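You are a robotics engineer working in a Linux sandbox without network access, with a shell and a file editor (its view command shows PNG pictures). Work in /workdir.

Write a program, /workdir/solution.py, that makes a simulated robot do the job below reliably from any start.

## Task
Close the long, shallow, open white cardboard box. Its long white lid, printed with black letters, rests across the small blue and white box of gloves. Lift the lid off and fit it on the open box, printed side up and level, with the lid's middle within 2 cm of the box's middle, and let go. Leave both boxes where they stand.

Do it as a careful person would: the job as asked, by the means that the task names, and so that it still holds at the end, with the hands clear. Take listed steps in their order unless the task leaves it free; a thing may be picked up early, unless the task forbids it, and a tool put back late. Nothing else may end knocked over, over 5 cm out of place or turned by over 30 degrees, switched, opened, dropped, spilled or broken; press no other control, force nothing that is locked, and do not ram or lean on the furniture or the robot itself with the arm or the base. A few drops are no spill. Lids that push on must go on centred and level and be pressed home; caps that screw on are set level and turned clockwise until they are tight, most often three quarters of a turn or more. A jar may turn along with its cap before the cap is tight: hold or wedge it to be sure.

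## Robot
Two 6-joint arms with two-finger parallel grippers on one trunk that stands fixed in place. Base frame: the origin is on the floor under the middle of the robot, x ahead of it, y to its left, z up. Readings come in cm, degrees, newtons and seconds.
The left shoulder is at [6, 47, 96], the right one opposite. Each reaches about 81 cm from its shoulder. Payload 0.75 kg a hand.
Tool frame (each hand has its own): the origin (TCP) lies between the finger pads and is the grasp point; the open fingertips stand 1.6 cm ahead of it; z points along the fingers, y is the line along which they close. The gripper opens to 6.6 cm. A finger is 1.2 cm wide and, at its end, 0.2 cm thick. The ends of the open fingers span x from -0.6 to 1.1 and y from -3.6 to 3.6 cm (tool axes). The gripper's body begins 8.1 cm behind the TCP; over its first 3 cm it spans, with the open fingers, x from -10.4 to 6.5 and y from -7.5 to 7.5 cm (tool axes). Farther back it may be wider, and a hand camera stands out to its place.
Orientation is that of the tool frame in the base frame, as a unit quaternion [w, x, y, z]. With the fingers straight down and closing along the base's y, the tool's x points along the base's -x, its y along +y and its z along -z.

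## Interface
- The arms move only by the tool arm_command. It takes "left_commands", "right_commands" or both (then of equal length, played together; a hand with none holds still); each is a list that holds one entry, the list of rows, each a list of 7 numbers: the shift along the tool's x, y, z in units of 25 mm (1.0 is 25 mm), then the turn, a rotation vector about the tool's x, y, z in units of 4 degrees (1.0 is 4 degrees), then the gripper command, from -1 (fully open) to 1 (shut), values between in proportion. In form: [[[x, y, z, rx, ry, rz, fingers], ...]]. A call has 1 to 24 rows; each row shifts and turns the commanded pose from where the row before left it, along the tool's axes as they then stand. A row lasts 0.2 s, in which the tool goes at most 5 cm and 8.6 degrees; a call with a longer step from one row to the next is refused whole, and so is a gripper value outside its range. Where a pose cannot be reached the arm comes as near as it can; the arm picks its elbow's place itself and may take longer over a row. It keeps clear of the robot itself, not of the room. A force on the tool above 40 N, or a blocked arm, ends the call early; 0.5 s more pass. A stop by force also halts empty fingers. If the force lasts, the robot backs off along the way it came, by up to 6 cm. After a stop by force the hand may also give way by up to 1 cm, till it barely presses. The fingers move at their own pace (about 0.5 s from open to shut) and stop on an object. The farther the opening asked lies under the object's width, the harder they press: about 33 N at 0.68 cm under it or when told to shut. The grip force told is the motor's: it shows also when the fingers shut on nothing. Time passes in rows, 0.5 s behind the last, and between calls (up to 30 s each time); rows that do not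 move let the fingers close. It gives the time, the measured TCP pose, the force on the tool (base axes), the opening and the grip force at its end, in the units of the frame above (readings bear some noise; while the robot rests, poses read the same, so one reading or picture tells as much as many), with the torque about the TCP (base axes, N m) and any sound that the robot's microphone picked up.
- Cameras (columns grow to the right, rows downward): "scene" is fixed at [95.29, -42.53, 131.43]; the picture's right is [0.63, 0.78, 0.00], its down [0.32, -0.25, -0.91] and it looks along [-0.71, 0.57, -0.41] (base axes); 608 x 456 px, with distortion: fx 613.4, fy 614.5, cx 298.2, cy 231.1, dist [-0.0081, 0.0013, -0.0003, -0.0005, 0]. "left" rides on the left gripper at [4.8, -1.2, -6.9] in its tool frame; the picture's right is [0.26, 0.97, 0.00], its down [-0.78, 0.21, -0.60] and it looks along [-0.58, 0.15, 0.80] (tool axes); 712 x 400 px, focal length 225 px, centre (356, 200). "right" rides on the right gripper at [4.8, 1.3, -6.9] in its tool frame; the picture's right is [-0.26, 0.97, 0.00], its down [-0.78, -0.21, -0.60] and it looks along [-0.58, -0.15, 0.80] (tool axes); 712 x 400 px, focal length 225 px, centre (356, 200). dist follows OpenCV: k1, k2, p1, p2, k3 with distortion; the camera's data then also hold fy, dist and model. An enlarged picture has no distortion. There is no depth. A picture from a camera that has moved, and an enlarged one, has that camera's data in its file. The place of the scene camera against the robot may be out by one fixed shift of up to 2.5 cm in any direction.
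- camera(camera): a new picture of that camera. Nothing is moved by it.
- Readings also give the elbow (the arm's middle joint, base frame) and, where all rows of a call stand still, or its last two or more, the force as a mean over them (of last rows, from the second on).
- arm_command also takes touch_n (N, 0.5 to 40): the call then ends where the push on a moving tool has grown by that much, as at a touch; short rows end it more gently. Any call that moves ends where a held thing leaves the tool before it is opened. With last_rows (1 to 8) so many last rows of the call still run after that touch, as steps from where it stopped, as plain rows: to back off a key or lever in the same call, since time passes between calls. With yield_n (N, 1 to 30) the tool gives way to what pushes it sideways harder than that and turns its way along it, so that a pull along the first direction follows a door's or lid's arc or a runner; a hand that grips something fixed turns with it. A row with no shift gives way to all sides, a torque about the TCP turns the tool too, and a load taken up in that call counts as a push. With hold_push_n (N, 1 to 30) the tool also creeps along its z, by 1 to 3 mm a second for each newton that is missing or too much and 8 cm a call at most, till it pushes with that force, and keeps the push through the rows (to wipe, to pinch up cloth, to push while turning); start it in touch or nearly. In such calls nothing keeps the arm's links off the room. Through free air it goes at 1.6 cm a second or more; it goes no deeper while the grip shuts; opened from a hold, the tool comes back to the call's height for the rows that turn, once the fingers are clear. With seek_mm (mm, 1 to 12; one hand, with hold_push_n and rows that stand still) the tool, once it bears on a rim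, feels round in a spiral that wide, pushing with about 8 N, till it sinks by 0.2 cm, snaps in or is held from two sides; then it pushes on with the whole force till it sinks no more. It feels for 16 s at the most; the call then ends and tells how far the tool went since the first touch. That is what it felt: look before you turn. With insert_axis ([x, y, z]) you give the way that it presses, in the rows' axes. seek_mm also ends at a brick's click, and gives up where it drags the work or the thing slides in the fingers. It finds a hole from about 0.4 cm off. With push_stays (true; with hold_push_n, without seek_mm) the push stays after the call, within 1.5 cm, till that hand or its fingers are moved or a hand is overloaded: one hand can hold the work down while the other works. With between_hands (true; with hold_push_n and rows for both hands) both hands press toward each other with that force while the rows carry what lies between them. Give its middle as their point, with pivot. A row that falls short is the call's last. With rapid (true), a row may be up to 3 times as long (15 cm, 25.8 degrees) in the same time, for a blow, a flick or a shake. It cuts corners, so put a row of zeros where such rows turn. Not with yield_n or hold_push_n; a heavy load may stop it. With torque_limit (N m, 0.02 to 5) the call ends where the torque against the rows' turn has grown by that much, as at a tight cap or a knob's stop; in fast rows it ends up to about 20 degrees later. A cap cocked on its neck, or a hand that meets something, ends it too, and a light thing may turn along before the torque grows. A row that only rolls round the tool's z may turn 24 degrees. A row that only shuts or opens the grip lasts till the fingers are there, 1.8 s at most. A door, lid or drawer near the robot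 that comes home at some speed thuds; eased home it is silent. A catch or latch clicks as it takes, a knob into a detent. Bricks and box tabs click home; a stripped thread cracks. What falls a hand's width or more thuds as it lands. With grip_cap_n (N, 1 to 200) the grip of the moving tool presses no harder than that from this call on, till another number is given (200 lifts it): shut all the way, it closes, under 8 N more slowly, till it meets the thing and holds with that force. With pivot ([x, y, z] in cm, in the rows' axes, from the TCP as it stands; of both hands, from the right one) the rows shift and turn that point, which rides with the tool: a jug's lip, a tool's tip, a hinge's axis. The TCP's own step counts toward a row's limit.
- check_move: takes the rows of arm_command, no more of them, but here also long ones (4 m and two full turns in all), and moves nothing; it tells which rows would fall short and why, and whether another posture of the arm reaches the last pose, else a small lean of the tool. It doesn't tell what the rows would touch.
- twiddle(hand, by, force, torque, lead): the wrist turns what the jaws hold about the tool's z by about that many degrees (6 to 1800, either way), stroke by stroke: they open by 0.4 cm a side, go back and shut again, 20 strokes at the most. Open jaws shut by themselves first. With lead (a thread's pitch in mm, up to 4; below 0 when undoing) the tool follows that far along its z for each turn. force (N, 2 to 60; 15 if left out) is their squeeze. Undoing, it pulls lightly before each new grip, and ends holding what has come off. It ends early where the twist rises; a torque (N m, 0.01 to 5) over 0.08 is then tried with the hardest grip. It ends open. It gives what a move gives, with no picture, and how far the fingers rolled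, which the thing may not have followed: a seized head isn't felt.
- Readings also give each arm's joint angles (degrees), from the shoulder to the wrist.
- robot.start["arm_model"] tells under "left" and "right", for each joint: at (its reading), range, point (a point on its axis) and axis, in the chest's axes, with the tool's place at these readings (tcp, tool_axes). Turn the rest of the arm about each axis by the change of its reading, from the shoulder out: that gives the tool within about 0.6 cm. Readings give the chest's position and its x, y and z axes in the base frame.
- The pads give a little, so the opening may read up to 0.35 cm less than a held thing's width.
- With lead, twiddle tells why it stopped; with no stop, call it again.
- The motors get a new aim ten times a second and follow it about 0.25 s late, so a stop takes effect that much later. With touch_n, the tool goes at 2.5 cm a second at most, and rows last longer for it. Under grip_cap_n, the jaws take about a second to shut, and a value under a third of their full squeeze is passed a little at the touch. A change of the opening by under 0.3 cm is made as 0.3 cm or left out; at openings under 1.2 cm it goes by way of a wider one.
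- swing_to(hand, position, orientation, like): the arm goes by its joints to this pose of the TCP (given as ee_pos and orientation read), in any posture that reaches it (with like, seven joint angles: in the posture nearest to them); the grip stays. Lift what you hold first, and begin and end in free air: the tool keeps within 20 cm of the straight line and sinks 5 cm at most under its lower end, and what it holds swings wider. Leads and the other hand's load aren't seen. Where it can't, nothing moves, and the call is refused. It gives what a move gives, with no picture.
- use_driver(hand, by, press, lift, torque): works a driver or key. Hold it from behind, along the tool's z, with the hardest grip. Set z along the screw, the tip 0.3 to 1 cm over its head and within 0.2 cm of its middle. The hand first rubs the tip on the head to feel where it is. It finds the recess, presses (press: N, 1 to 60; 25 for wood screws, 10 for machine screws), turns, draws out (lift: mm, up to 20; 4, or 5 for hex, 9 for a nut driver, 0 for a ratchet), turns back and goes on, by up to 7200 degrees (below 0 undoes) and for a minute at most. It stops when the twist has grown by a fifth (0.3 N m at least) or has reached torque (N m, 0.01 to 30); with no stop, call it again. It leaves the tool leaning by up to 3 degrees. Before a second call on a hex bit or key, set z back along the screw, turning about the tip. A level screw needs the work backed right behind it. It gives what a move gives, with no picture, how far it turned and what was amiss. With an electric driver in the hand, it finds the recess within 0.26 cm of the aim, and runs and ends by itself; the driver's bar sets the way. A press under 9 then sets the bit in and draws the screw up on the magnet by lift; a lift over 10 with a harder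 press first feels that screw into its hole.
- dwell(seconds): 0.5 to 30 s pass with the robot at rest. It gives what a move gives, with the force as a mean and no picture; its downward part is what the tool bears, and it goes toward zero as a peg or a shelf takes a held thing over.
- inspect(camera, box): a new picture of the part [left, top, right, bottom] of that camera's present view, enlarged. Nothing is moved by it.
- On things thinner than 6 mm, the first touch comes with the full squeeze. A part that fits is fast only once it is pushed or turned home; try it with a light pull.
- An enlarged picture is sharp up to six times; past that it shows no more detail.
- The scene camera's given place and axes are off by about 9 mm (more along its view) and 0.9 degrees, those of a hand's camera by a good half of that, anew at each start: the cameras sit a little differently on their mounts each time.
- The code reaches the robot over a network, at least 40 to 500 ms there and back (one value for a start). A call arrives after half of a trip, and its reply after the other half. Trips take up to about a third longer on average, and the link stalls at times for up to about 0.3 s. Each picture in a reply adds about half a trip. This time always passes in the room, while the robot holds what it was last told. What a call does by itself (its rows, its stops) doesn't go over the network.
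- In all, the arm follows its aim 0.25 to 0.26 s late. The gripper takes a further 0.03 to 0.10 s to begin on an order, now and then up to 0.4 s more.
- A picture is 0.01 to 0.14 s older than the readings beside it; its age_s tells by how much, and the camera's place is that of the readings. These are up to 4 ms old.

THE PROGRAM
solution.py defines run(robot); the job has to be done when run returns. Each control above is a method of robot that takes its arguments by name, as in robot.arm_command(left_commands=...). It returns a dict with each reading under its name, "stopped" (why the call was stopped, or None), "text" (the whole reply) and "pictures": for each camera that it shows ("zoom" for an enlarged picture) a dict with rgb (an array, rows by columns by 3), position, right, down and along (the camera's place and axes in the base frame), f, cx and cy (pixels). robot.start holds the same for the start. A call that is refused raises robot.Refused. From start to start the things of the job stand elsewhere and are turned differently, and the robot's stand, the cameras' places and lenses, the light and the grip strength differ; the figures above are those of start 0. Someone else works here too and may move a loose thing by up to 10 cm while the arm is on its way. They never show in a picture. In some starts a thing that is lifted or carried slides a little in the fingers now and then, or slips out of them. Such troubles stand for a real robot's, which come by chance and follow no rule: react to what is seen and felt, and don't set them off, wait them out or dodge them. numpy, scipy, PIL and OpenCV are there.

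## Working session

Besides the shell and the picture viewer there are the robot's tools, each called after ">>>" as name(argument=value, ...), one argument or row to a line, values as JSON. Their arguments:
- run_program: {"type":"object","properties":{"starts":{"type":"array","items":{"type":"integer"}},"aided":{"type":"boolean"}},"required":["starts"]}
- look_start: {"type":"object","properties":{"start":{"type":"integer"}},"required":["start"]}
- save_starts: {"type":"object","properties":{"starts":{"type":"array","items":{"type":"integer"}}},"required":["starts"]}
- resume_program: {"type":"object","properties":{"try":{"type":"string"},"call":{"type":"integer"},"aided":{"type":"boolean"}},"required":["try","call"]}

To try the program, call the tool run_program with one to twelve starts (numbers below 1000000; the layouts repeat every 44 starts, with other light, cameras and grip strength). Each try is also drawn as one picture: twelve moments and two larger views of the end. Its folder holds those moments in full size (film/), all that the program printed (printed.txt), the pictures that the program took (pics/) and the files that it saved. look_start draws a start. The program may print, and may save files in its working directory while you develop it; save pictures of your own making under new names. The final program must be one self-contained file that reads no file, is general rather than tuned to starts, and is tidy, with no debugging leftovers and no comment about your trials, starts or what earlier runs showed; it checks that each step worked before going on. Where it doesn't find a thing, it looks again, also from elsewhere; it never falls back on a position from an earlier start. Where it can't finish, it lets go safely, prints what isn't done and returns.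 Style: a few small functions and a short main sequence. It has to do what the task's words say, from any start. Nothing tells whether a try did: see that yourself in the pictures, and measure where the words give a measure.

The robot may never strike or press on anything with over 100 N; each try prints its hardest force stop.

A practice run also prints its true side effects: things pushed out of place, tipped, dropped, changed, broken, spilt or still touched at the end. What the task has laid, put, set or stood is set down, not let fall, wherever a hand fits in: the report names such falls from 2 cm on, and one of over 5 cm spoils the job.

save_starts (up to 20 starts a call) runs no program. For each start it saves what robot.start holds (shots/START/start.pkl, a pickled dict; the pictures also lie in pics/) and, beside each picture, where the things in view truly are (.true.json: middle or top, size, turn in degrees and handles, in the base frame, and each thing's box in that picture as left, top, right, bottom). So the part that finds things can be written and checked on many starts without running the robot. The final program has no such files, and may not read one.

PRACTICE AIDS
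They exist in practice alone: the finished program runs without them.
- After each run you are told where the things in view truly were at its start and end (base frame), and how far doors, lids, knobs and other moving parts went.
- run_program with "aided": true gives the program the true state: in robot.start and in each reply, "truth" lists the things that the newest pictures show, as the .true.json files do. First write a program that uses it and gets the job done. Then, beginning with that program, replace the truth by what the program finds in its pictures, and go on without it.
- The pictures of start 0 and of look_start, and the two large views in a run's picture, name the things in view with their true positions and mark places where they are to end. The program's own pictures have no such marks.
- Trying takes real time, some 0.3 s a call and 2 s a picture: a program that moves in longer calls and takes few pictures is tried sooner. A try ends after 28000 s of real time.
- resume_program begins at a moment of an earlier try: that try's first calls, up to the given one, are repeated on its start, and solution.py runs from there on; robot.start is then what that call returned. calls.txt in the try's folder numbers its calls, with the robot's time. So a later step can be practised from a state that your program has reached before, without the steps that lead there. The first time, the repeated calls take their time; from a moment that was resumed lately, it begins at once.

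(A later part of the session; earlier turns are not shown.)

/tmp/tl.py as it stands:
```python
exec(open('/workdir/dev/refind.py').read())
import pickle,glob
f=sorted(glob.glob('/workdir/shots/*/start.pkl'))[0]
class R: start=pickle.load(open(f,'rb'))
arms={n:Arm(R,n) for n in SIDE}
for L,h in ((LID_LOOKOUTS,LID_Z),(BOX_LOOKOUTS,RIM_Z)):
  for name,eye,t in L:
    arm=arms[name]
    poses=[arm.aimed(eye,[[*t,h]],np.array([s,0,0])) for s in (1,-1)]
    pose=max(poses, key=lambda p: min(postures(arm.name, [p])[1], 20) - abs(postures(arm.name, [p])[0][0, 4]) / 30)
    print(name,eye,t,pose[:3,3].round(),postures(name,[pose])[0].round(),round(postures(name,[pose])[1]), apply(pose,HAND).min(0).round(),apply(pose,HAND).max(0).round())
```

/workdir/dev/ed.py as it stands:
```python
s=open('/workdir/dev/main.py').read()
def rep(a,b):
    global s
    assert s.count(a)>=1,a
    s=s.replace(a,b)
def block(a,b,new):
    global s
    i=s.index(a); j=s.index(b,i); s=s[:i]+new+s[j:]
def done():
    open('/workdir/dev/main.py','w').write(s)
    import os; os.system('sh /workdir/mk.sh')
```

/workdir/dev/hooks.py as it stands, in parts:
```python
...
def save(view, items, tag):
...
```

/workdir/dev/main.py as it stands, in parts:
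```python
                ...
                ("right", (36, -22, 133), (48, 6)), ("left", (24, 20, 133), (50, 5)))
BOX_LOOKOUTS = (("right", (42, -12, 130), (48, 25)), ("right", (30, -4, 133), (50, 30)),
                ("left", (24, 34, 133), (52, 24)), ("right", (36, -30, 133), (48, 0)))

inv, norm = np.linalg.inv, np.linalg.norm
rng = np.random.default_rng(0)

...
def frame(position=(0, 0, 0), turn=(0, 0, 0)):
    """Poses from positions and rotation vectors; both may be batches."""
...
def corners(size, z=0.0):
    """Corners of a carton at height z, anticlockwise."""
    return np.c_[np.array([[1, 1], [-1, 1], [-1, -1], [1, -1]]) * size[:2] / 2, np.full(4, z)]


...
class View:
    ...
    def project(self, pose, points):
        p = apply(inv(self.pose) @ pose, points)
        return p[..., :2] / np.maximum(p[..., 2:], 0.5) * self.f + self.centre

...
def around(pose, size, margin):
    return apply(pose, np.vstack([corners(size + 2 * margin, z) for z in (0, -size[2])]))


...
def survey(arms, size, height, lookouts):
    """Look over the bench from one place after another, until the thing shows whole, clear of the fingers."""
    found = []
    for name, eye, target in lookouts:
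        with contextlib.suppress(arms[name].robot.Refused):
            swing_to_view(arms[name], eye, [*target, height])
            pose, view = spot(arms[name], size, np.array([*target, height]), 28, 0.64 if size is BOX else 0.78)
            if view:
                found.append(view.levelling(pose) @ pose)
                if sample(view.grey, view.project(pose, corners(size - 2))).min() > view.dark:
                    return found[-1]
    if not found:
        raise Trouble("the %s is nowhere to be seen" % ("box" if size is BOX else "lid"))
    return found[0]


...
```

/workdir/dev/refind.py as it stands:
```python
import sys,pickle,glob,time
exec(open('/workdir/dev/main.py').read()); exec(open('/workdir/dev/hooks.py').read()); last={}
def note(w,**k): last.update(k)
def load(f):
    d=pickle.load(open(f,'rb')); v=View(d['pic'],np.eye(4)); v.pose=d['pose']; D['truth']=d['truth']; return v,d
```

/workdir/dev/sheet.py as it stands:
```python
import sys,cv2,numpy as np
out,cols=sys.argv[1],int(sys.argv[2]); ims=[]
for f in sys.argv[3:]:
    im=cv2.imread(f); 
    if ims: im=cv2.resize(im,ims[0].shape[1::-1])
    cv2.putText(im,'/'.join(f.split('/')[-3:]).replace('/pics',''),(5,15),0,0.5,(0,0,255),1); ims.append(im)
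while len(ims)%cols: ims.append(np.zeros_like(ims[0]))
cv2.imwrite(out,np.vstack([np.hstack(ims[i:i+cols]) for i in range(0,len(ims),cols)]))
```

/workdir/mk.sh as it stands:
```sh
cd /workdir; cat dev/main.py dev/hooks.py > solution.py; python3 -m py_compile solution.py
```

```bash
cd /workdir; sed 's/  */ /g' runs/054_start239/log.txt | cut -c1-150 | grep -v 'near m\|fingers' | head -30; for s in 231 235; do echo == $s; sed -n '/^end/,$p' runs/054_start$s/log.txt | grep -v 'find\|^away' | sed 's/  */ /g' | cut -c1-150; done; for d in runs/054_*; do echo -n "$(grep -c '^before' $d/log.txt)/$(sed '/^plan/,$d' $d/log.txt | grep -c 'find') "; done
```

```text
L[63.2 -18.0 98.2] y0 t0 z[96.6 99.9] B[57.3 10.2] y157.0
1 find box m0.69 sat0.00 [57.09 10.09 91.52] ypr -23.0 4.8 -8.1 
2 find box m0.62 sat0.00 [56.94 10.43 91.28] ypr -28.4 -1.4 -8.4 
3 find box m0.65 sat0.00 [56.91 12.23 88.83] ypr -24.1 3.2 -4.8 
4 find box m0.66 sat0.00 [56.98 12.03 89.24] ypr -24.1 3.6 -5.7 
5 find lid m0.91 sat0.00 [ 62.59 -19.21 97.73] ypr -2.8 3.5 -0.6 
6 find lid m0.92 sat0.00 [ 62.6 -19.22 97.73] ypr -2.7 3.6 -0.6 
plan right ((0, 30, 1), -35) [ 64.66 -18.98 99.44] ypr -2.7 0.0 -0.0 [60.66 14.51 92.54] ypr -24.0 0.0 -0.0
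8 find lid m0.94 sat0.00 [ 63.38 -18.73 99.95] ypr -2.5 0.3 2.7 off [-1.3 0.19 0.6 ]
9 find lid m0.88 sat0.00 [ 63.24 -17.66 99.67] ypr -0.6 0.9 3.3 off [-0.2 0.48 -0.1 ]
pinched 41.5 [ 45.27 -17.61 98.37] s3 w 3.18 31.6 L[63.2 -18.0 98.3] y0 t0 z[96.5 100.0] B[57.3 10.2] y157.0
set back 52.0 [48.99 -4.27 99.68] s4 w 3.15 30.5 L[63.8 -14.6 98.5] y-35 t3 z[95.9 101.1] B[57.3 10.2] y157.0
left 57.3 [ 43.84 -4.03 115.84] s5 w 6.6 0.0 L[63.7 -14.6 98.2] y-35 t0 z[96.6 99.9] B[57.3 10.2] y157.0
plan left ((-3, 15, 1), 0) [ 65.93 -15.54 99.44] ypr -37.7 0.0 -0.0 [60.66 14.51 92.54] ypr -24.0 0.0 -0.0
13 find lid m0.92 sat0.00 [ 63.98 -13.7 98.58] ypr -35.6 1.7 2.7 off [-2.7 -0.33 -0.34]
14 find lid m0.94 sat0.00 [ 64.73 -13.85 99.59] ypr -34.2 0.5 3.4 off [ 0.71 -0.08 0.69]
pinched 95.3 [48.27 -7.34 98.43] s3 w 3.15 32.2 L[63.7 -14.6 98.3] y-35 t0 z[96.6 99.9] B[57.3 10.2] y157.0
19 find box m0.90 sat0.00 [57.2 10.18 93.08] ypr -25.3 2.4 0.1 
20 find box m0.78 sat0.00 [57.15 10.2 93.01] ypr -25.7 2.0 0.6 
21 find box m0.86 sat0.00 [57.28 10.08 93.05] ypr -25.8 2.0 0.8 
22 find box m0.78 sat0.00 [57.3 10.08 93.07] ypr -25.8 2.0 0.5 
trouble text=the box has been moved
23 find box m0.73 sat0.00 [56.53 9.37 91.96] ypr -25.5 2.3 -1.5 
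24 find box m0.75 sat0.00 [56.53 9.33 91.92] ypr -25.5 2.2 -1.4 
25 find box m0.73 sat0.00 [56.71 9.62 91.96] ypr -25.9 1.7 1.4 
26 find box m0.67 sat0.00 [56.79 9.84 92.1 ] ypr -26.0 1.6 -2.7 
27 find box m0.73 sat0.00 [56.2 10.79 91.05] ypr -24.7 1.5 0.3 
28 find box m0.75 sat0.00 [56.14 10.84 91.18] ypr -24.7 1.7 1.2 
29 find box m0.72 sat0.00 [57.71 9.01 91.73] ypr -25.6 2.7 -1.5 
30 find box m0.68 sat0.00 [57.69 8.97 91.77] ypr -25.5 2.8 -1.5 
== 231
end [-0.42 0.4 1.84] ypr 2.5 5.2 0.0 L[49.0 11.6 93.4] y4 t5 z[90.2 96.6] B[48.6 11.5] y4.0
squarest hold=(0, 0, 1) margin=9.048091749898752
36 near m0.68 v0.00 off [-0.07 -0.23 -0.29] ypr 0.3 0.5 -0.1
before 143.1 [32.2 9.29 95.16] s43 w 6.6 0.1 L[49.5 11.6 93.4] y4 t5 z[90.2 96.6] B[49.0 11.5] y4.0
touch 144.7 [32.24 9.25 95.02] s43 w 6.6 0.2 L[49.5 11.6 93.4] y4 t5 z[90.2 96.6] B[49.0 11.5] y4.0
closed 147.8 [32.07 9.38 95.8 ] s42 w 4.39 2.7 L[50.0 11.6 93.4] y4 t5 z[90.2 96.6] B[49.6 11.6] y4.0
rock 156.7 [30.82 9.24 95.59] s31 w 4.26 0.1 L[49.7 11.5 93.4] y4 t5 z[90.2 96.6] B[49.4 11.5] y4.0
end [0.14 0.3 1.94] ypr 2.4 5.2 0.6 L[49.7 11.5 93.4] y4 t5 z[90.2 96.6] B[49.4 11.5] y4.0
squarest hold=(0, 0, 1) margin=9.111028740033902
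40 near m0.63 v0.00 off [ 0.03 -0.4 -0.43] ypr -0.3 1.5 -0.5
before 183.8 [33.43 9.1 95.01] s43 w 6.57 0.3 L[50.5 11.6 93.4] y4 t5 z[90.2 96.6] B[50.2 11.5] y4.0
touch 185.4 [33.46 9.03 94.94] s43 w 6.57 0.3 L[50.5 11.6 93.4] y4 t5 z[90.2 96.6] B[50.2 11.5] y4.0
closed 189.6 [33.46 9.05 95.38] s43 w 4.55 6.4 L[51.0 11.6 93.2] y4 t4 z[90.2 96.2] B[50.9 11.5] y4.0
trouble text=stopped in row 20 (right hand): the held thing left the tool; the commanded pose is now the measured one
end [1.3 0.1 0.36] ypr 2.5 0.1 0.3 L[50.9 11.4 91.9] y4 t0 z[90.2 93.5] B[50.9 11.4] y4.0
== 235
end [-0.51 0.13 1.73] ypr 2.8 5.0 0.3 L[53.0 6.3 93.4] y-15 t5 z[90.2 96.6] B[52.6 6.5] y-16.0
squarest hold=(0, 0, -1) margin=40.69184389302798
41 near m0.46 v0.00 off [-0.89 -0.61 -0.36] ypr -0.6 -2.5 0.9
before 172.4 [37.23 9.99 96.81] s41 w 6.59 0.2 L[53.8 6.1 93.4] y-15 t5 z[90.2 96.6] B[53.4 6.2] y-15.0
touch 173.9 [37.11 10.1 95.8 ] s41 w 6.59 0.0 L[53.8 6.1 93.4] y-15 t5 z[90.2 96.6] B[53.4 6.2] y-15.0
closed 179.5 [37.13 10.14 95.64] s41 w 4.54 6.2 L[54.1 6.1 93.1] y-15 t4 z[90.2 96.0] B[54.0 6.1] y-15.0
trouble text=stopped in row 18 (left hand): the held thing left the tool; the commanded pose is now the measured one
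end [0.49 0.5 0.27] ypr 2.7 0.1 0.3 L[54.2 6.3 91.9] y-16 t0 z[90.2 93.5] B[54.1 6.2] y-16.0
1/6 1/4 1/4 1/4 1/8 1/4 1/10 2/6 1/4 1/11 1/14 1/6 
```

```bash
cd /workdir; python3 dev/sheet.py tmp_s.png 4 runs/054_start239/d0[1-4]_*.jpg runs/054_start239/d2[3-6]_*.jpg runs/054_start235/d0[1-8]_*.jpg runs/054_start233/d0[1-4]_*.jpg; python3 -c "
from PIL import Image
im=Image.open('/workdir/tmp_s.png'); im.thumbnail((1700,1700)); im.save('/workdir/tmp_s.png')"; for s in 235 233 228 226; do echo == $s; sed '/^plan/,$d' runs/054_start$s/log.txt | grep -v fingers | sed 's/  */ /g' | cut -c1-100; done
```

```text
== 235
L[42.1 -18.0 98.2] y0 t0 z[96.6 99.9] B[53.6 6.0] y-18.0
1 find box m0.28 sat0.00 [43.95 16.4 94.91] ypr -3.9 -2.7 7.2 
2 find box m0.32 sat0.00 [46.45 15.34 96.32] ypr -2.3 7.5 7.8 
3 find box m0.30 sat0.00 [44.17 19.86 93.83] ypr -1.3 1.7 2.3 
4 find box m0.36 sat0.00 [53.59 15.16 95.79] ypr -20.1 -0.3 8.1 
5 find box m0.65 sat0.00 [57.99 5.69 91.39] ypr -17.0 -1.2 0.3 
6 find box m0.58 sat0.00 [56.46 7.24 95.91] ypr -17.1 -0.6 -5.3 
7 find box m0.36 sat0.00 [58.14 9.77 94.03] ypr -5.1 -4.9 7.0 
8 find box m0.75 sat0.00 [52.47 5.68 92.14] ypr -18.2 2.4 -0.9 
9 find box m0.72 sat0.00 [52.47 5.67 92.17] ypr -18.3 2.4 -0.9 
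10 find lid m0.98 sat0.00 [ 41.01 -17.92 99.77] ypr 0.0 2.4 0.6 
11 find lid m0.97 sat0.00 [ 41.02 -17.91 99.76] ypr 0.0 2.4 0.6 
== 233
L[49.0 -7.2 98.2] y0 t0 z[96.6 99.9] B[50.0 17.5] y-21.0
1 find box m0.83 sat0.00 [49.48 17.05 92.15] ypr -17.4 -2.2 -1.1 
2 find box m0.81 sat0.00 [49.49 16.97 92.04] ypr -17.2 -2.0 -1.3 
3 find lid m0.91 sat0.00 [47.51 -7.07 99.33] ypr 3.7 -1.5 -0.9 
4 find lid m0.90 sat0.00 [47.52 -7.05 99.31] ypr 3.6 -1.6 -0.8 
== 228
L[49.0 -9.8 98.2] y0 t0 z[96.6 99.9] B[44.2 17.5] y8.0
1 find box m0.87 sat0.00 [44.5 18.32 94.46] ypr 8.0 -0.7 1.8 
2 find box m0.84 sat0.00 [44.5 18.32 94.47] ypr 8.1 -0.7 1.7 
3 find lid m0.91 sat0.00 [ 49.93 -9.46 101.3 ] ypr -0.6 -1.6 1.7 
4 find lid m0.87 sat0.00 [ 49.93 -9.47 101.31] ypr -0.6 -1.5 1.7 
== 226
L[49.0 -13.7 98.2] y0 t0 z[96.6 99.9] B[44.0 12.2] y-159.0
1 find box m0.86 sat0.00 [44.35 11.75 92.41] ypr 21.6 -0.5 -1.5 
2 find box m0.83 sat0.00 [44.2 11.5 92.18] ypr 21.9 -0.3 -1.8 
3 find lid m0.94 sat0.00 [ 48.55 -14.13 98.91] ypr 1.0 -0.1 -1.2 
4 find lid m0.93 sat0.00 [ 48.65 -14.04 98.87] ypr 1.0 -0.2 -1.2 
```

View /workdir/tmp_s.png

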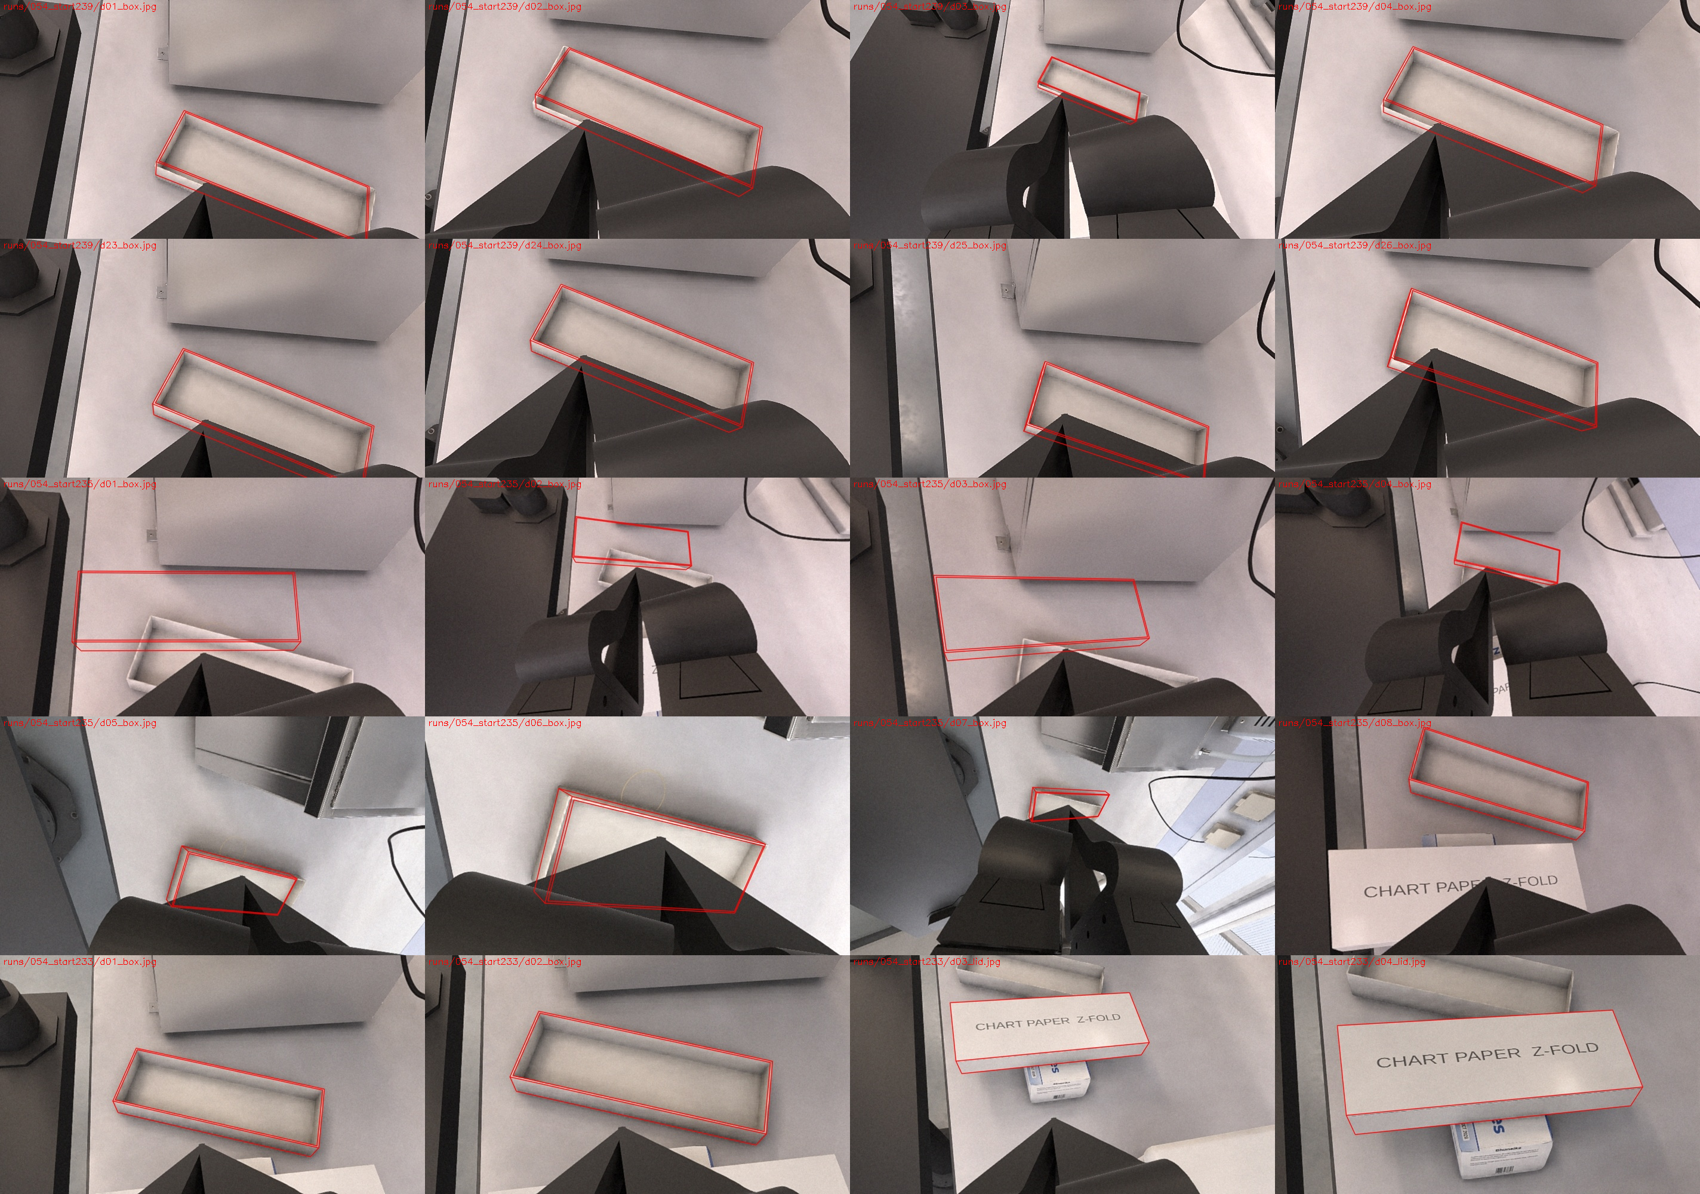

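```bash
cd /workdir; python3 - <<'E'
exec(open('/workdir/dev/ed.py').read())
block('BOX_LOOKOUTS =','\ninv, norm','''BOX_LOOKOUTS = (("right", (42, -18, 131), (48, 19)), ("right", (38, -28, 133), (48, 5)),
                ("right", (42, -8, 130), (48, 29)), ("left", (24, 34, 133), (52, 24)))
''')
rep("view.project(pose, corners(size - 2))).min()","view.project(frame(), around(pose, size, -1))).min()")
done()
E
python3 /tmp/tl.py | tail -4; sed -n 14,42p dev/main.py
```

```text
right (42, -18, 131) (48, 19) [ 43. -15. 123.] [[ 24.   7.   0.  65.  46.  76. 103.]] 33 [ 34. -35. 121.] [ 50. -19. 139.]
right (38, -28, 133) (48, 5) [ 39. -26. 125.] [[11. -7.  0. 76. 45. 85. 97.]] 41 [ 30. -45. 124.] [ 46. -28. 141.]
right (42, -8, 130) (48, 29) [ 43.  -5. 122.] [[ 36.  18.   0.  52.  39.  70. 114.]] 18 [ 34. -25. 120.] [ 50.  -9. 137.]
left (24, 34, 133) (52, 24) [ 28.  29. 128.] [[ 58. -17.   0.  70. -28. 104. -52.]] 22 [ 16.  19. 130.] [ 30.  36. 146.]
from scipy.ndimage import gaussian_filter1d
from scipy.spatial.transform import Rotation as Rot

LID, BOX, GLOVES = np.array([35.8, 13.0, 3.3]), np.array([35.0, 12.2, 3.2]), np.array([12.2, 21.5, 6.6])
CARD = 0.3  # thickness of the cardboard
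NEAR_END = LID * [-0.5, 0, -0.5]  # middle of the lid's wall that gets pinched
BITE = 1.4  # how far the fingers reach past that wall
BENCH_Z = 90.0
LID_Z, RIM_Z = BENCH_Z + GLOVES[2] + LID[2], BENCH_Z + BOX[2]
GLARE = 251  # grey value from which a pixel is overexposed

SIDE, OTHER = {"left": 1, "right": -1}, {"left": "right", "right": "left"}
SHOULDER = {name: np.array([6, 47 * side, 96]) for name, side in SIDE.items()}
REACH, OPENING, FINGERTIP = 60.0, 6.6, 1.6
WRIST = np.array([0, 0, -19.97])  # in the tool frame, like the hand's outermost points below
HAND = np.array([[2.5, 7.5, -9], [2.5, -7.5, -9], [-2.5, 7.5, -9], [-2.5, -7.5, -9], [-10.4, 0, -11], [6.5, 0, -9],
                 [0, 4, -5], [0, -4, -5], [4, 0, -22], [-4, 0, -22]])

# Where to look over the bench from: (hand, camera's place, x and y of the spot looked at)
LID_LOOKOUTS = (("right", (38, -42, 133), (48, -12)), ("right", (36, -48, 133), (48, -24)),
                ("right", (36, -22, 133), (48, 6)), ("left", (24, 20, 133), (50, 5)))
BOX_LOOKOUTS = (("right", (42, -18, 131), (48, 19)), ("right", (38, -28, 133), (48, 5)),
                ("right", (42, -8, 130), (48, 29)), ("left", (24, 34, 133), (52, 24)))

inv, norm = np.linalg.inv, np.linalg.norm
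rng = np.random.default_rng(0)


class Trouble(Exception):
```

>>> run_program(
  starts=[234,236,237,240,241,242,243,244,246,248,249,251],
  aided=true,
)

```text
start 234: the program ran to its end; ended at 197 s after 111 calls; force stops 0; side effects: none; picture: runs/055_start234/film.png
truly, at the start (base frame, cm): chart paper box lid middle [39.1, -8.0, 98.2], turned 0.0 degrees; chart paper box middle [41.3, 24.8, 91.6], turned -10.0 degrees; centrifuge speed knob middle [53.0, -46.0, 93.2], turned to 0.0 degrees (shut 0.0, open 270.0); box of nitrile gloves middle [39.1, -8.0, 93.3], turned -90.0 degrees; centrifuge lid middle [67.9, -43.0, 107.6], turned to -0.0 degrees (shut 0.0, open 100.0); centrifuge middle [68.2, -43.0, 98.0], turned -90.0 degrees; steel bath lid middle [51.5, 61.0, 120.7], turned -90.0 degrees
truly, at the end (base frame, cm): chart paper box lid middle [42.2, 25.1, 91.9], turned -8.0 degrees; chart paper box middle [42.1, 25.2, 91.6], turned -8.0 degrees; box of nitrile gloves middle [39.1, -8.0, 93.3], turned -90.0 degrees
truly, parts that move: centrifuge speed knob turns from 0 (shut) to 270 (open) degrees: 0 at the start, 0 to 0 on the way, 0 at the end; centrifuge lid turns from 0 (shut) to 100 (open) degrees: -0 at the start, -0 to -0 on the way, -0 at the end; centrifuge power button slides from 0 (shut) to 2 (open) mm: -0 at the start, -0 to -0 on the way, -0 at the end

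start 236: the program ran to its end; ended at 181 s after 122 calls; force stops 0; side effects: none; picture: runs/055_start236/film.png
truly, at the start (base frame, cm): chart paper box lid middle [49.0, -4.5, 98.2], turned 0.0 degrees; chart paper box middle [46.9, 22.5, 91.6], turned 168.0 degrees; centrifuge power button middle [53.7, -56.4, 92.6], slid to -0.0 (shut 0.0, open 0.2); steel bath lid middle [51.5, 56.0, 120.7], turned -90.0 degrees; centrifuge lid middle [67.9, -48.0, 107.6], turned to -0.0 degrees (shut 0.0, open 100.0); warming bath return hose middle [62.3, 43.0, 128.3]; box of nitrile gloves middle [49.0, -4.5, 93.3], turned -90.0 degrees; centrifuge middle [68.2, -48.0, 98.0], turned -90.0 degrees
truly, at the end (base frame, cm): chart paper box lid middle [47.1, 22.9, 91.9], turned -11.0 degrees; chart paper box middle [47.0, 22.9, 91.6], turned 169.0 degrees; box of nitrile gloves middle [49.0, -4.5, 93.3], turned -90.0 degrees; steel bath lid middle [51.5, 56.0, 120.7], turned -90.0 degrees; warming bath return hose middle [62.3, 43.0, 128.3]
truly, parts that move: centrifuge power button slides from 0 (shut) to 2 (open) mm: -0 at the start, -0 to -0 on the way, -0 at the end; centrifuge lid turns from 0 (shut) to 100 (open) degrees: -0 at the start, -0 to -0 on the way, -0 at the end; centrifuge speed knob turns from 0 (shut) to 270 (open) degrees: 0 at the start, 0 to 0 on the way, 0 at the end

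start 237: the program ran to its end; ended at 187 s after 127 calls; force stops 0; side effects: none; picture: runs/055_start237/film.png
truly, at the start (base frame, cm): chart paper box lid middle [54.8, -8.0, 98.2], turned 0.0 degrees; chart paper box middle [64.1, 12.4, 91.6], turned -174.0 degrees; box of nitrile gloves middle [54.8, -8.0, 93.3], turned -90.0 degrees
truly, at the end (base frame, cm): chart paper box lid middle [64.3, 12.8, 91.9], turned 8.0 degrees; chart paper box middle [64.2, 12.8, 91.6], turned -172.0 degrees; box of nitrile gloves middle [54.8, -8.1, 93.3], turned -90.0 degrees; centrifuge lid middle [67.9, -43.0, 107.6], turned to -0.0 degrees (shut 0.0, open 100.0)
truly, parts that move: centrifuge speed knob turns from 0 (shut) to 270 (open) degrees: 0 at the start, 0 to 0 on the way, 0 at the end; centrifuge lid turns from 0 (shut) to 100 (open) degrees: -0 at the start, -0 to -0 on the way, -0 at the end; centrifuge power button slides from 0 (shut) to 2 (open) mm: -0 at the start, -0 to -0 on the way, -0 at the end

start 240: the program ran to its end; ended at 192 s after 116 calls; force stops 0; side effects: none; picture: runs/055_start240/film.png
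truly, at the start (base frame, cm): chart paper box lid middle [49.0, -1.2, 98.2], turned 0.0 degrees; chart paper box middle [56.5, 22.1, 91.6], turned -8.0 degrees; box of nitrile gloves middle [49.0, -1.2, 93.3], turned -90.0 degrees; steel bath lid middle [51.5, 56.0, 120.7], turned -90.0 degrees
truly, at the end (base frame, cm): chart paper box lid middle [56.1, 22.4, 91.9], turned -6.0 degrees; chart paper box middle [56.0, 22.4, 91.6], turned -6.0 degrees; box of nitrile gloves middle [49.0, -1.2, 93.3], turned -90.0 degrees; warming bath return hose middle [62.3, 43.0, 128.3]; steel bath lid middle [51.5, 56.0, 120.7], turned -90.0 degrees
truly, parts that move: centrifuge speed knob turns from 0 (shut) to 270 (open) degrees: 0 at the start, 0 to 0 on the way, 0 at the end; centrifuge power button slides from 0 (shut) to 2 (open) mm: -0 at the start, -0 to -0 on the way, -0 at the end; centrifuge lid turns from 0 (shut) to 100 (open) degrees: -0 at the start, -0 to -0 on the way, -0 at the end

start 241: the program ran to its end; ended at 178 s after 119 calls; force stops 0; side effects: none; picture: runs/055_start241/film.png
truly, at the start (base frame, cm): chart paper box lid middle [49.0, -10.3, 98.2], turned 0.0 degrees; chart paper box middle [60.9, 16.4, 91.6], turned 11.0 degrees; centrifuge power button middle [53.7, -61.4, 92.6], slid to -0.0 (shut 0.0, open 0.2); box of nitrile gloves middle [49.0, -10.3, 93.3], turned -90.0 degrees; centrifuge lid middle [67.9, -53.0, 107.6], turned to -0.0 degrees (shut 0.0, open 100.0); centrifuge middle [68.2, -53.0, 98.0], turned -90.0 degrees
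truly, at the end (base frame, cm): chart paper box lid middle [60.6, 16.8, 91.9], turned 12.0 degrees; chart paper box middle [60.5, 16.8, 91.6], turned 12.0 degrees; box of nitrile gloves middle [49.0, -10.3, 93.3], turned -90.0 degrees; warming bath return hose middle [62.3, 38.0, 128.3]; warming bath cord middle [84.2, 16.7, 114.8]; steel bath lid middle [51.5, 51.0, 120.7], turned -90.0 degrees
truly, parts that move: centrifuge power button slides from 0 (shut) to 2 (open) mm: -0 at the start, -0 to -0 on the way, -0 at the end; centrifuge lid turns from 0 (shut) to 100 (open) degrees: -0 at the start, -0 to -0 on the way, -0 at the end

start 242: the program ran to its end; ended at 226 s after 131 calls; force stops 0; side effects: none; picture: runs/055_start242/film.png
truly, at the start (base frame, cm): chart paper box lid middle [56.9, -13.0, 98.2], turned 0.0 degrees; chart paper box middle [47.2, 14.0, 91.6], turned -26.0 degrees; centrifuge lid middle [67.9, -48.0, 107.6], turned to -0.0 degrees (shut 0.0, open 100.0); box of nitrile gloves middle [56.9, -13.0, 93.3], turned -90.0 degrees; centrifuge middle [68.2, -48.0, 98.0], turned -90.0 degrees
truly, at the end (base frame, cm): chart paper box lid middle [48.2, 14.0, 91.9], turned -21.0 degrees; chart paper box middle [48.1, 14.0, 91.6], turned -21.0 degrees; box of nitrile gloves middle [56.9, -13.0, 93.3], turned -90.0 degrees; steel bath lid middle [51.5, 56.0, 120.7], turned -90.0 degrees
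truly, parts that move: centrifuge lid turns from 0 (shut) to 100 (open) degrees: -0 at the start, -0 to -0 on the way, -0 at the end

start 243: the program ran to its end; ended at 154 s after 109 calls; force stops 0; side effects: none; picture: runs/055_start243/film.png
truly, at the start (base frame, cm): chart paper box lid middle [49.0, -8.4, 98.2], turned 0.0 degrees; chart paper box middle [53.6, 18.7, 91.6], turned -5.0 degrees; centrifuge power button middle [53.7, -56.4, 92.6], slid to -0.0 (shut 0.0, open 0.2); centrifuge speed knob middle [53.1, -51.0, 93.2], turned to 0.0 degrees (shut 0.0, open 270.0); box of nitrile gloves middle [49.0, -8.4, 93.3], turned -90.0 degrees; centrifuge lid middle [67.9, -48.0, 107.6], turned to -0.0 degrees (shut 0.0, open 100.0); centrifuge middle [68.2, -48.0, 98.0], turned -90.0 degrees
truly, at the end (base frame, cm): chart paper box lid middle [54.2, 18.8, 91.9], turned -2.0 degrees; chart paper box middle [54.1, 18.8, 91.6], turned -2.0 degrees; box of nitrile gloves middle [49.0, -8.4, 93.3], turned -90.0 degrees
truly, parts that move: centrifuge power button slides from 0 (shut) to 2 (open) mm: -0 at the start, -0 to -0 on the way, -0 at the end; centrifuge speed knob turns from 0 (shut) to 270 (open) degrees: 0 at the start, 0 to 0 on the way, 0 at the end; centrifuge lid turns from 0 (shut) to 100 (open) degrees: -0 at the start, -0 to -0 on the way, -0 at the end

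start 244: the program ran to its end; ended at 197 s after 142 calls; force stops 0; side effects: none; picture: runs/055_start244/film.png
truly, at the start (base frame, cm): chart paper box lid middle [54.0, -4.8, 98.2], turned 0.0 degrees; chart paper box middle [49.9, 24.4, 91.6], turned 14.0 degrees; centrifuge power button middle [58.7, -56.4, 92.6], slid to -0.0 (shut 0.0, open 0.2); box of nitrile gloves middle [54.0, -4.8, 93.3], turned -90.0 degrees; steel bath lid middle [56.5, 56.0, 120.7], turned -90.0 degrees; centrifuge lid middle [72.9, -48.0, 107.6], turned to -0.0 degrees (shut 0.0, open 100.0); centrifuge middle [73.2, -48.0, 98.0], turned -90.0 degrees
truly, at the end (base frame, cm): chart paper box lid middle [49.1, 24.0, 91.9], turned 15.0 degrees; chart paper box middle [49.0, 24.1, 91.6], turned 15.0 degrees; box of nitrile gloves middle [54.0, -4.8, 93.3], turned -90.0 degrees
truly, parts that move: centrifuge power button slides from 0 (shut) to 2 (open) mm: -0 at the start, -0 to -0 on the way, -0 at the end; centrifuge lid turns from 0 (shut) to 100 (open) degrees: -0 at the start, -0 to -0 on the way, -0 at the end

start 246: the program ran to its end; ended at 174 s after 112 calls; force stops 0; side effects: none; picture: runs/055_start246/film.png
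truly, at the start (base frame, cm): chart paper box lid middle [39.2, -8.0, 98.2], turned 0.0 degrees; chart paper box middle [43.3, 19.5, 91.6], turned 165.0 degrees; centrifuge power button middle [53.7, -51.4, 92.6], slid to -0.0 (shut 0.0, open 0.2); box of nitrile gloves middle [39.2, -8.0, 93.3], turned -90.0 degrees; centrifuge speed knob middle [53.1, -46.0, 93.2], turned to 0.0 degrees (shut 0.0, open 270.0); centrifuge lid middle [67.9, -43.0, 107.6], turned to -0.0 degrees (shut 0.0, open 100.0); centrifuge middle [68.2, -43.0, 98.0], turned -90.0 degrees
truly, at the end (base frame, cm): chart paper box lid middle [43.4, 19.8, 91.9], turned -13.0 degrees; chart paper box middle [43.3, 19.9, 91.6], turned 167.0 degrees; box of nitrile gloves middle [39.2, -8.0, 93.3], turned -90.0 degrees
truly, parts that move: centrifuge power button slides from 0 (shut) to 2 (open) mm: -0 at the start, -0 to -0 on the way, -0 at the end; centrifuge speed knob turns from 0 (shut) to 270 (open) degrees: 0 at the start, 0 to 0 on the way, 0 at the end; centrifuge lid turns from 0 (shut) to 100 (open) degrees: -0 at the start, -0 to -0 on the way, -0 at the end

start 248: the program ran to its end; ended at 192 s after 130 calls; force stops 0; side effects: none; picture: runs/055_start248/film.png
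truly, at the start (base frame, cm): chart paper box lid middle [64.9, -18.0, 98.2], turned 0.0 degrees; chart paper box middle [62.7, 13.4, 91.6], turned -28.0 degrees; box of nitrile gloves middle [64.9, -18.0, 93.3], turned -90.0 degrees
truly, at the end (base frame, cm): chart paper box lid middle [62.7, 13.9, 91.9], turned -26.0 degrees; chart paper box middle [62.6, 14.0, 91.6], turned -26.0 degrees; steel bath lid middle [56.5, 51.0, 120.7], turned -90.0 degrees; warming bath return hose middle [67.3, 38.0, 128.3]; box of nitrile gloves middle [64.9, -18.0, 93.3], turned -90.0 degrees
truly, parts that move: centrifuge lid turns from 0 (shut) to 100 (open) degrees: -0 at the start, -0 to -0 on the way, -0 at the end; centrifuge speed knob turns from 0 (shut) to 270 (open) degrees: 0 at the start, 0 to 0 on the way, 0 at the end

start 249: the program ran to its end; ended at 179 s after 122 calls; force stops 0; side effects: none; picture: runs/055_start249/film.png
truly, at the start (base frame, cm): chart paper box lid middle [54.0, -9.7, 98.2], turned 0.0 degrees; chart paper box middle [58.6, 16.2, 91.6], turned -178.0 degrees; centrifuge power button middle [58.7, -61.4, 92.6], slid to -0.0 (shut 0.0, open 0.2); box of nitrile gloves middle [54.0, -9.7, 93.3], turned -90.0 degrees; steel bath lid middle [56.5, 51.0, 120.7], turned -90.0 degrees; centrifuge lid middle [72.9, -53.0, 107.6], turned to -0.0 degrees (shut 0.0, open 100.0); centrifuge middle [73.2, -53.0, 98.0], turned -90.0 degrees; warming bath return hose middle [67.3, 38.0, 128.3]
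truly, at the end (base frame, cm): chart paper box lid middle [58.0, 16.6, 91.9], turned 4.0 degrees; chart paper box middle [57.9, 16.6, 91.6], turned -176.0 degrees; box of nitrile gloves middle [54.0, -9.7, 93.3], turned -90.0 degrees; warming bath return hose middle [67.3, 38.0, 128.3]; steel bath lid middle [56.5, 51.0, 120.7], turned -90.0 degrees
truly, parts that move: centrifuge power button slides from 0 (shut) to 2 (open) mm: -0 at the start, -0 to -0 on the way, -0 at the end; centrifuge lid turns from 0 (shut) to 100 (open) degrees: -0 at the start, -0 to -0 on the way, -0 at the end

start 251: the program ran to its end; ended at 230 s after 144 calls; force stops 0; side effects: none; picture: runs/055_start251/film.png
truly, at the start (base frame, cm): chart paper box lid middle [44.0, 6.5, 98.2], turned 0.0 degrees; chart paper box middle [54.4, 31.3, 91.6], turned -178.0 degrees; centrifuge speed knob middle [48.1, -46.0, 93.2], turned to 0.0 degrees (shut 0.0, open 270.0); centrifuge power button middle [48.7, -51.4, 92.6], slid to -0.0 (shut 0.0, open 0.2); box of nitrile gloves middle [44.0, 6.5, 93.3], turned -90.0 degrees; centrifuge lid middle [62.9, -43.0, 107.6], turned to -0.0 degrees (shut 0.0, open 100.0); warming bath return hose middle [57.3, 48.0, 128.3]; steel bath lid middle [46.5, 61.0, 120.7], turned -90.0 degrees; centrifuge middle [63.2, -43.0, 98.0], turned -90.0 degrees
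truly, at the end (base frame, cm): chart paper box lid middle [56.7, 29.5, 91.9], turned 5.0 degrees; chart paper box middle [56.5, 29.6, 91.6], turned -175.0 degrees; box of nitrile gloves middle [44.0, 6.5, 93.3], turned -90.0 degrees; warming bath return hose middle [57.3, 48.0, 128.3]; steel bath lid middle [46.5, 61.0, 120.7], turned -90.0 degrees
truly, parts that move: centrifuge speed knob turns from 0 (shut) to 270 (open) degrees: 0 at the start, 0 to 0 on the way, 0 at the end; centrifuge power button slides from 0 (shut) to 2 (open) mm: -0 at the start, -0 to -0 on the way, -0 at the end; centrifuge lid turns from 0 (shut) to 100 (open) degrees: -0 at the start, -0 to -0 on the way, -0 at the end
```

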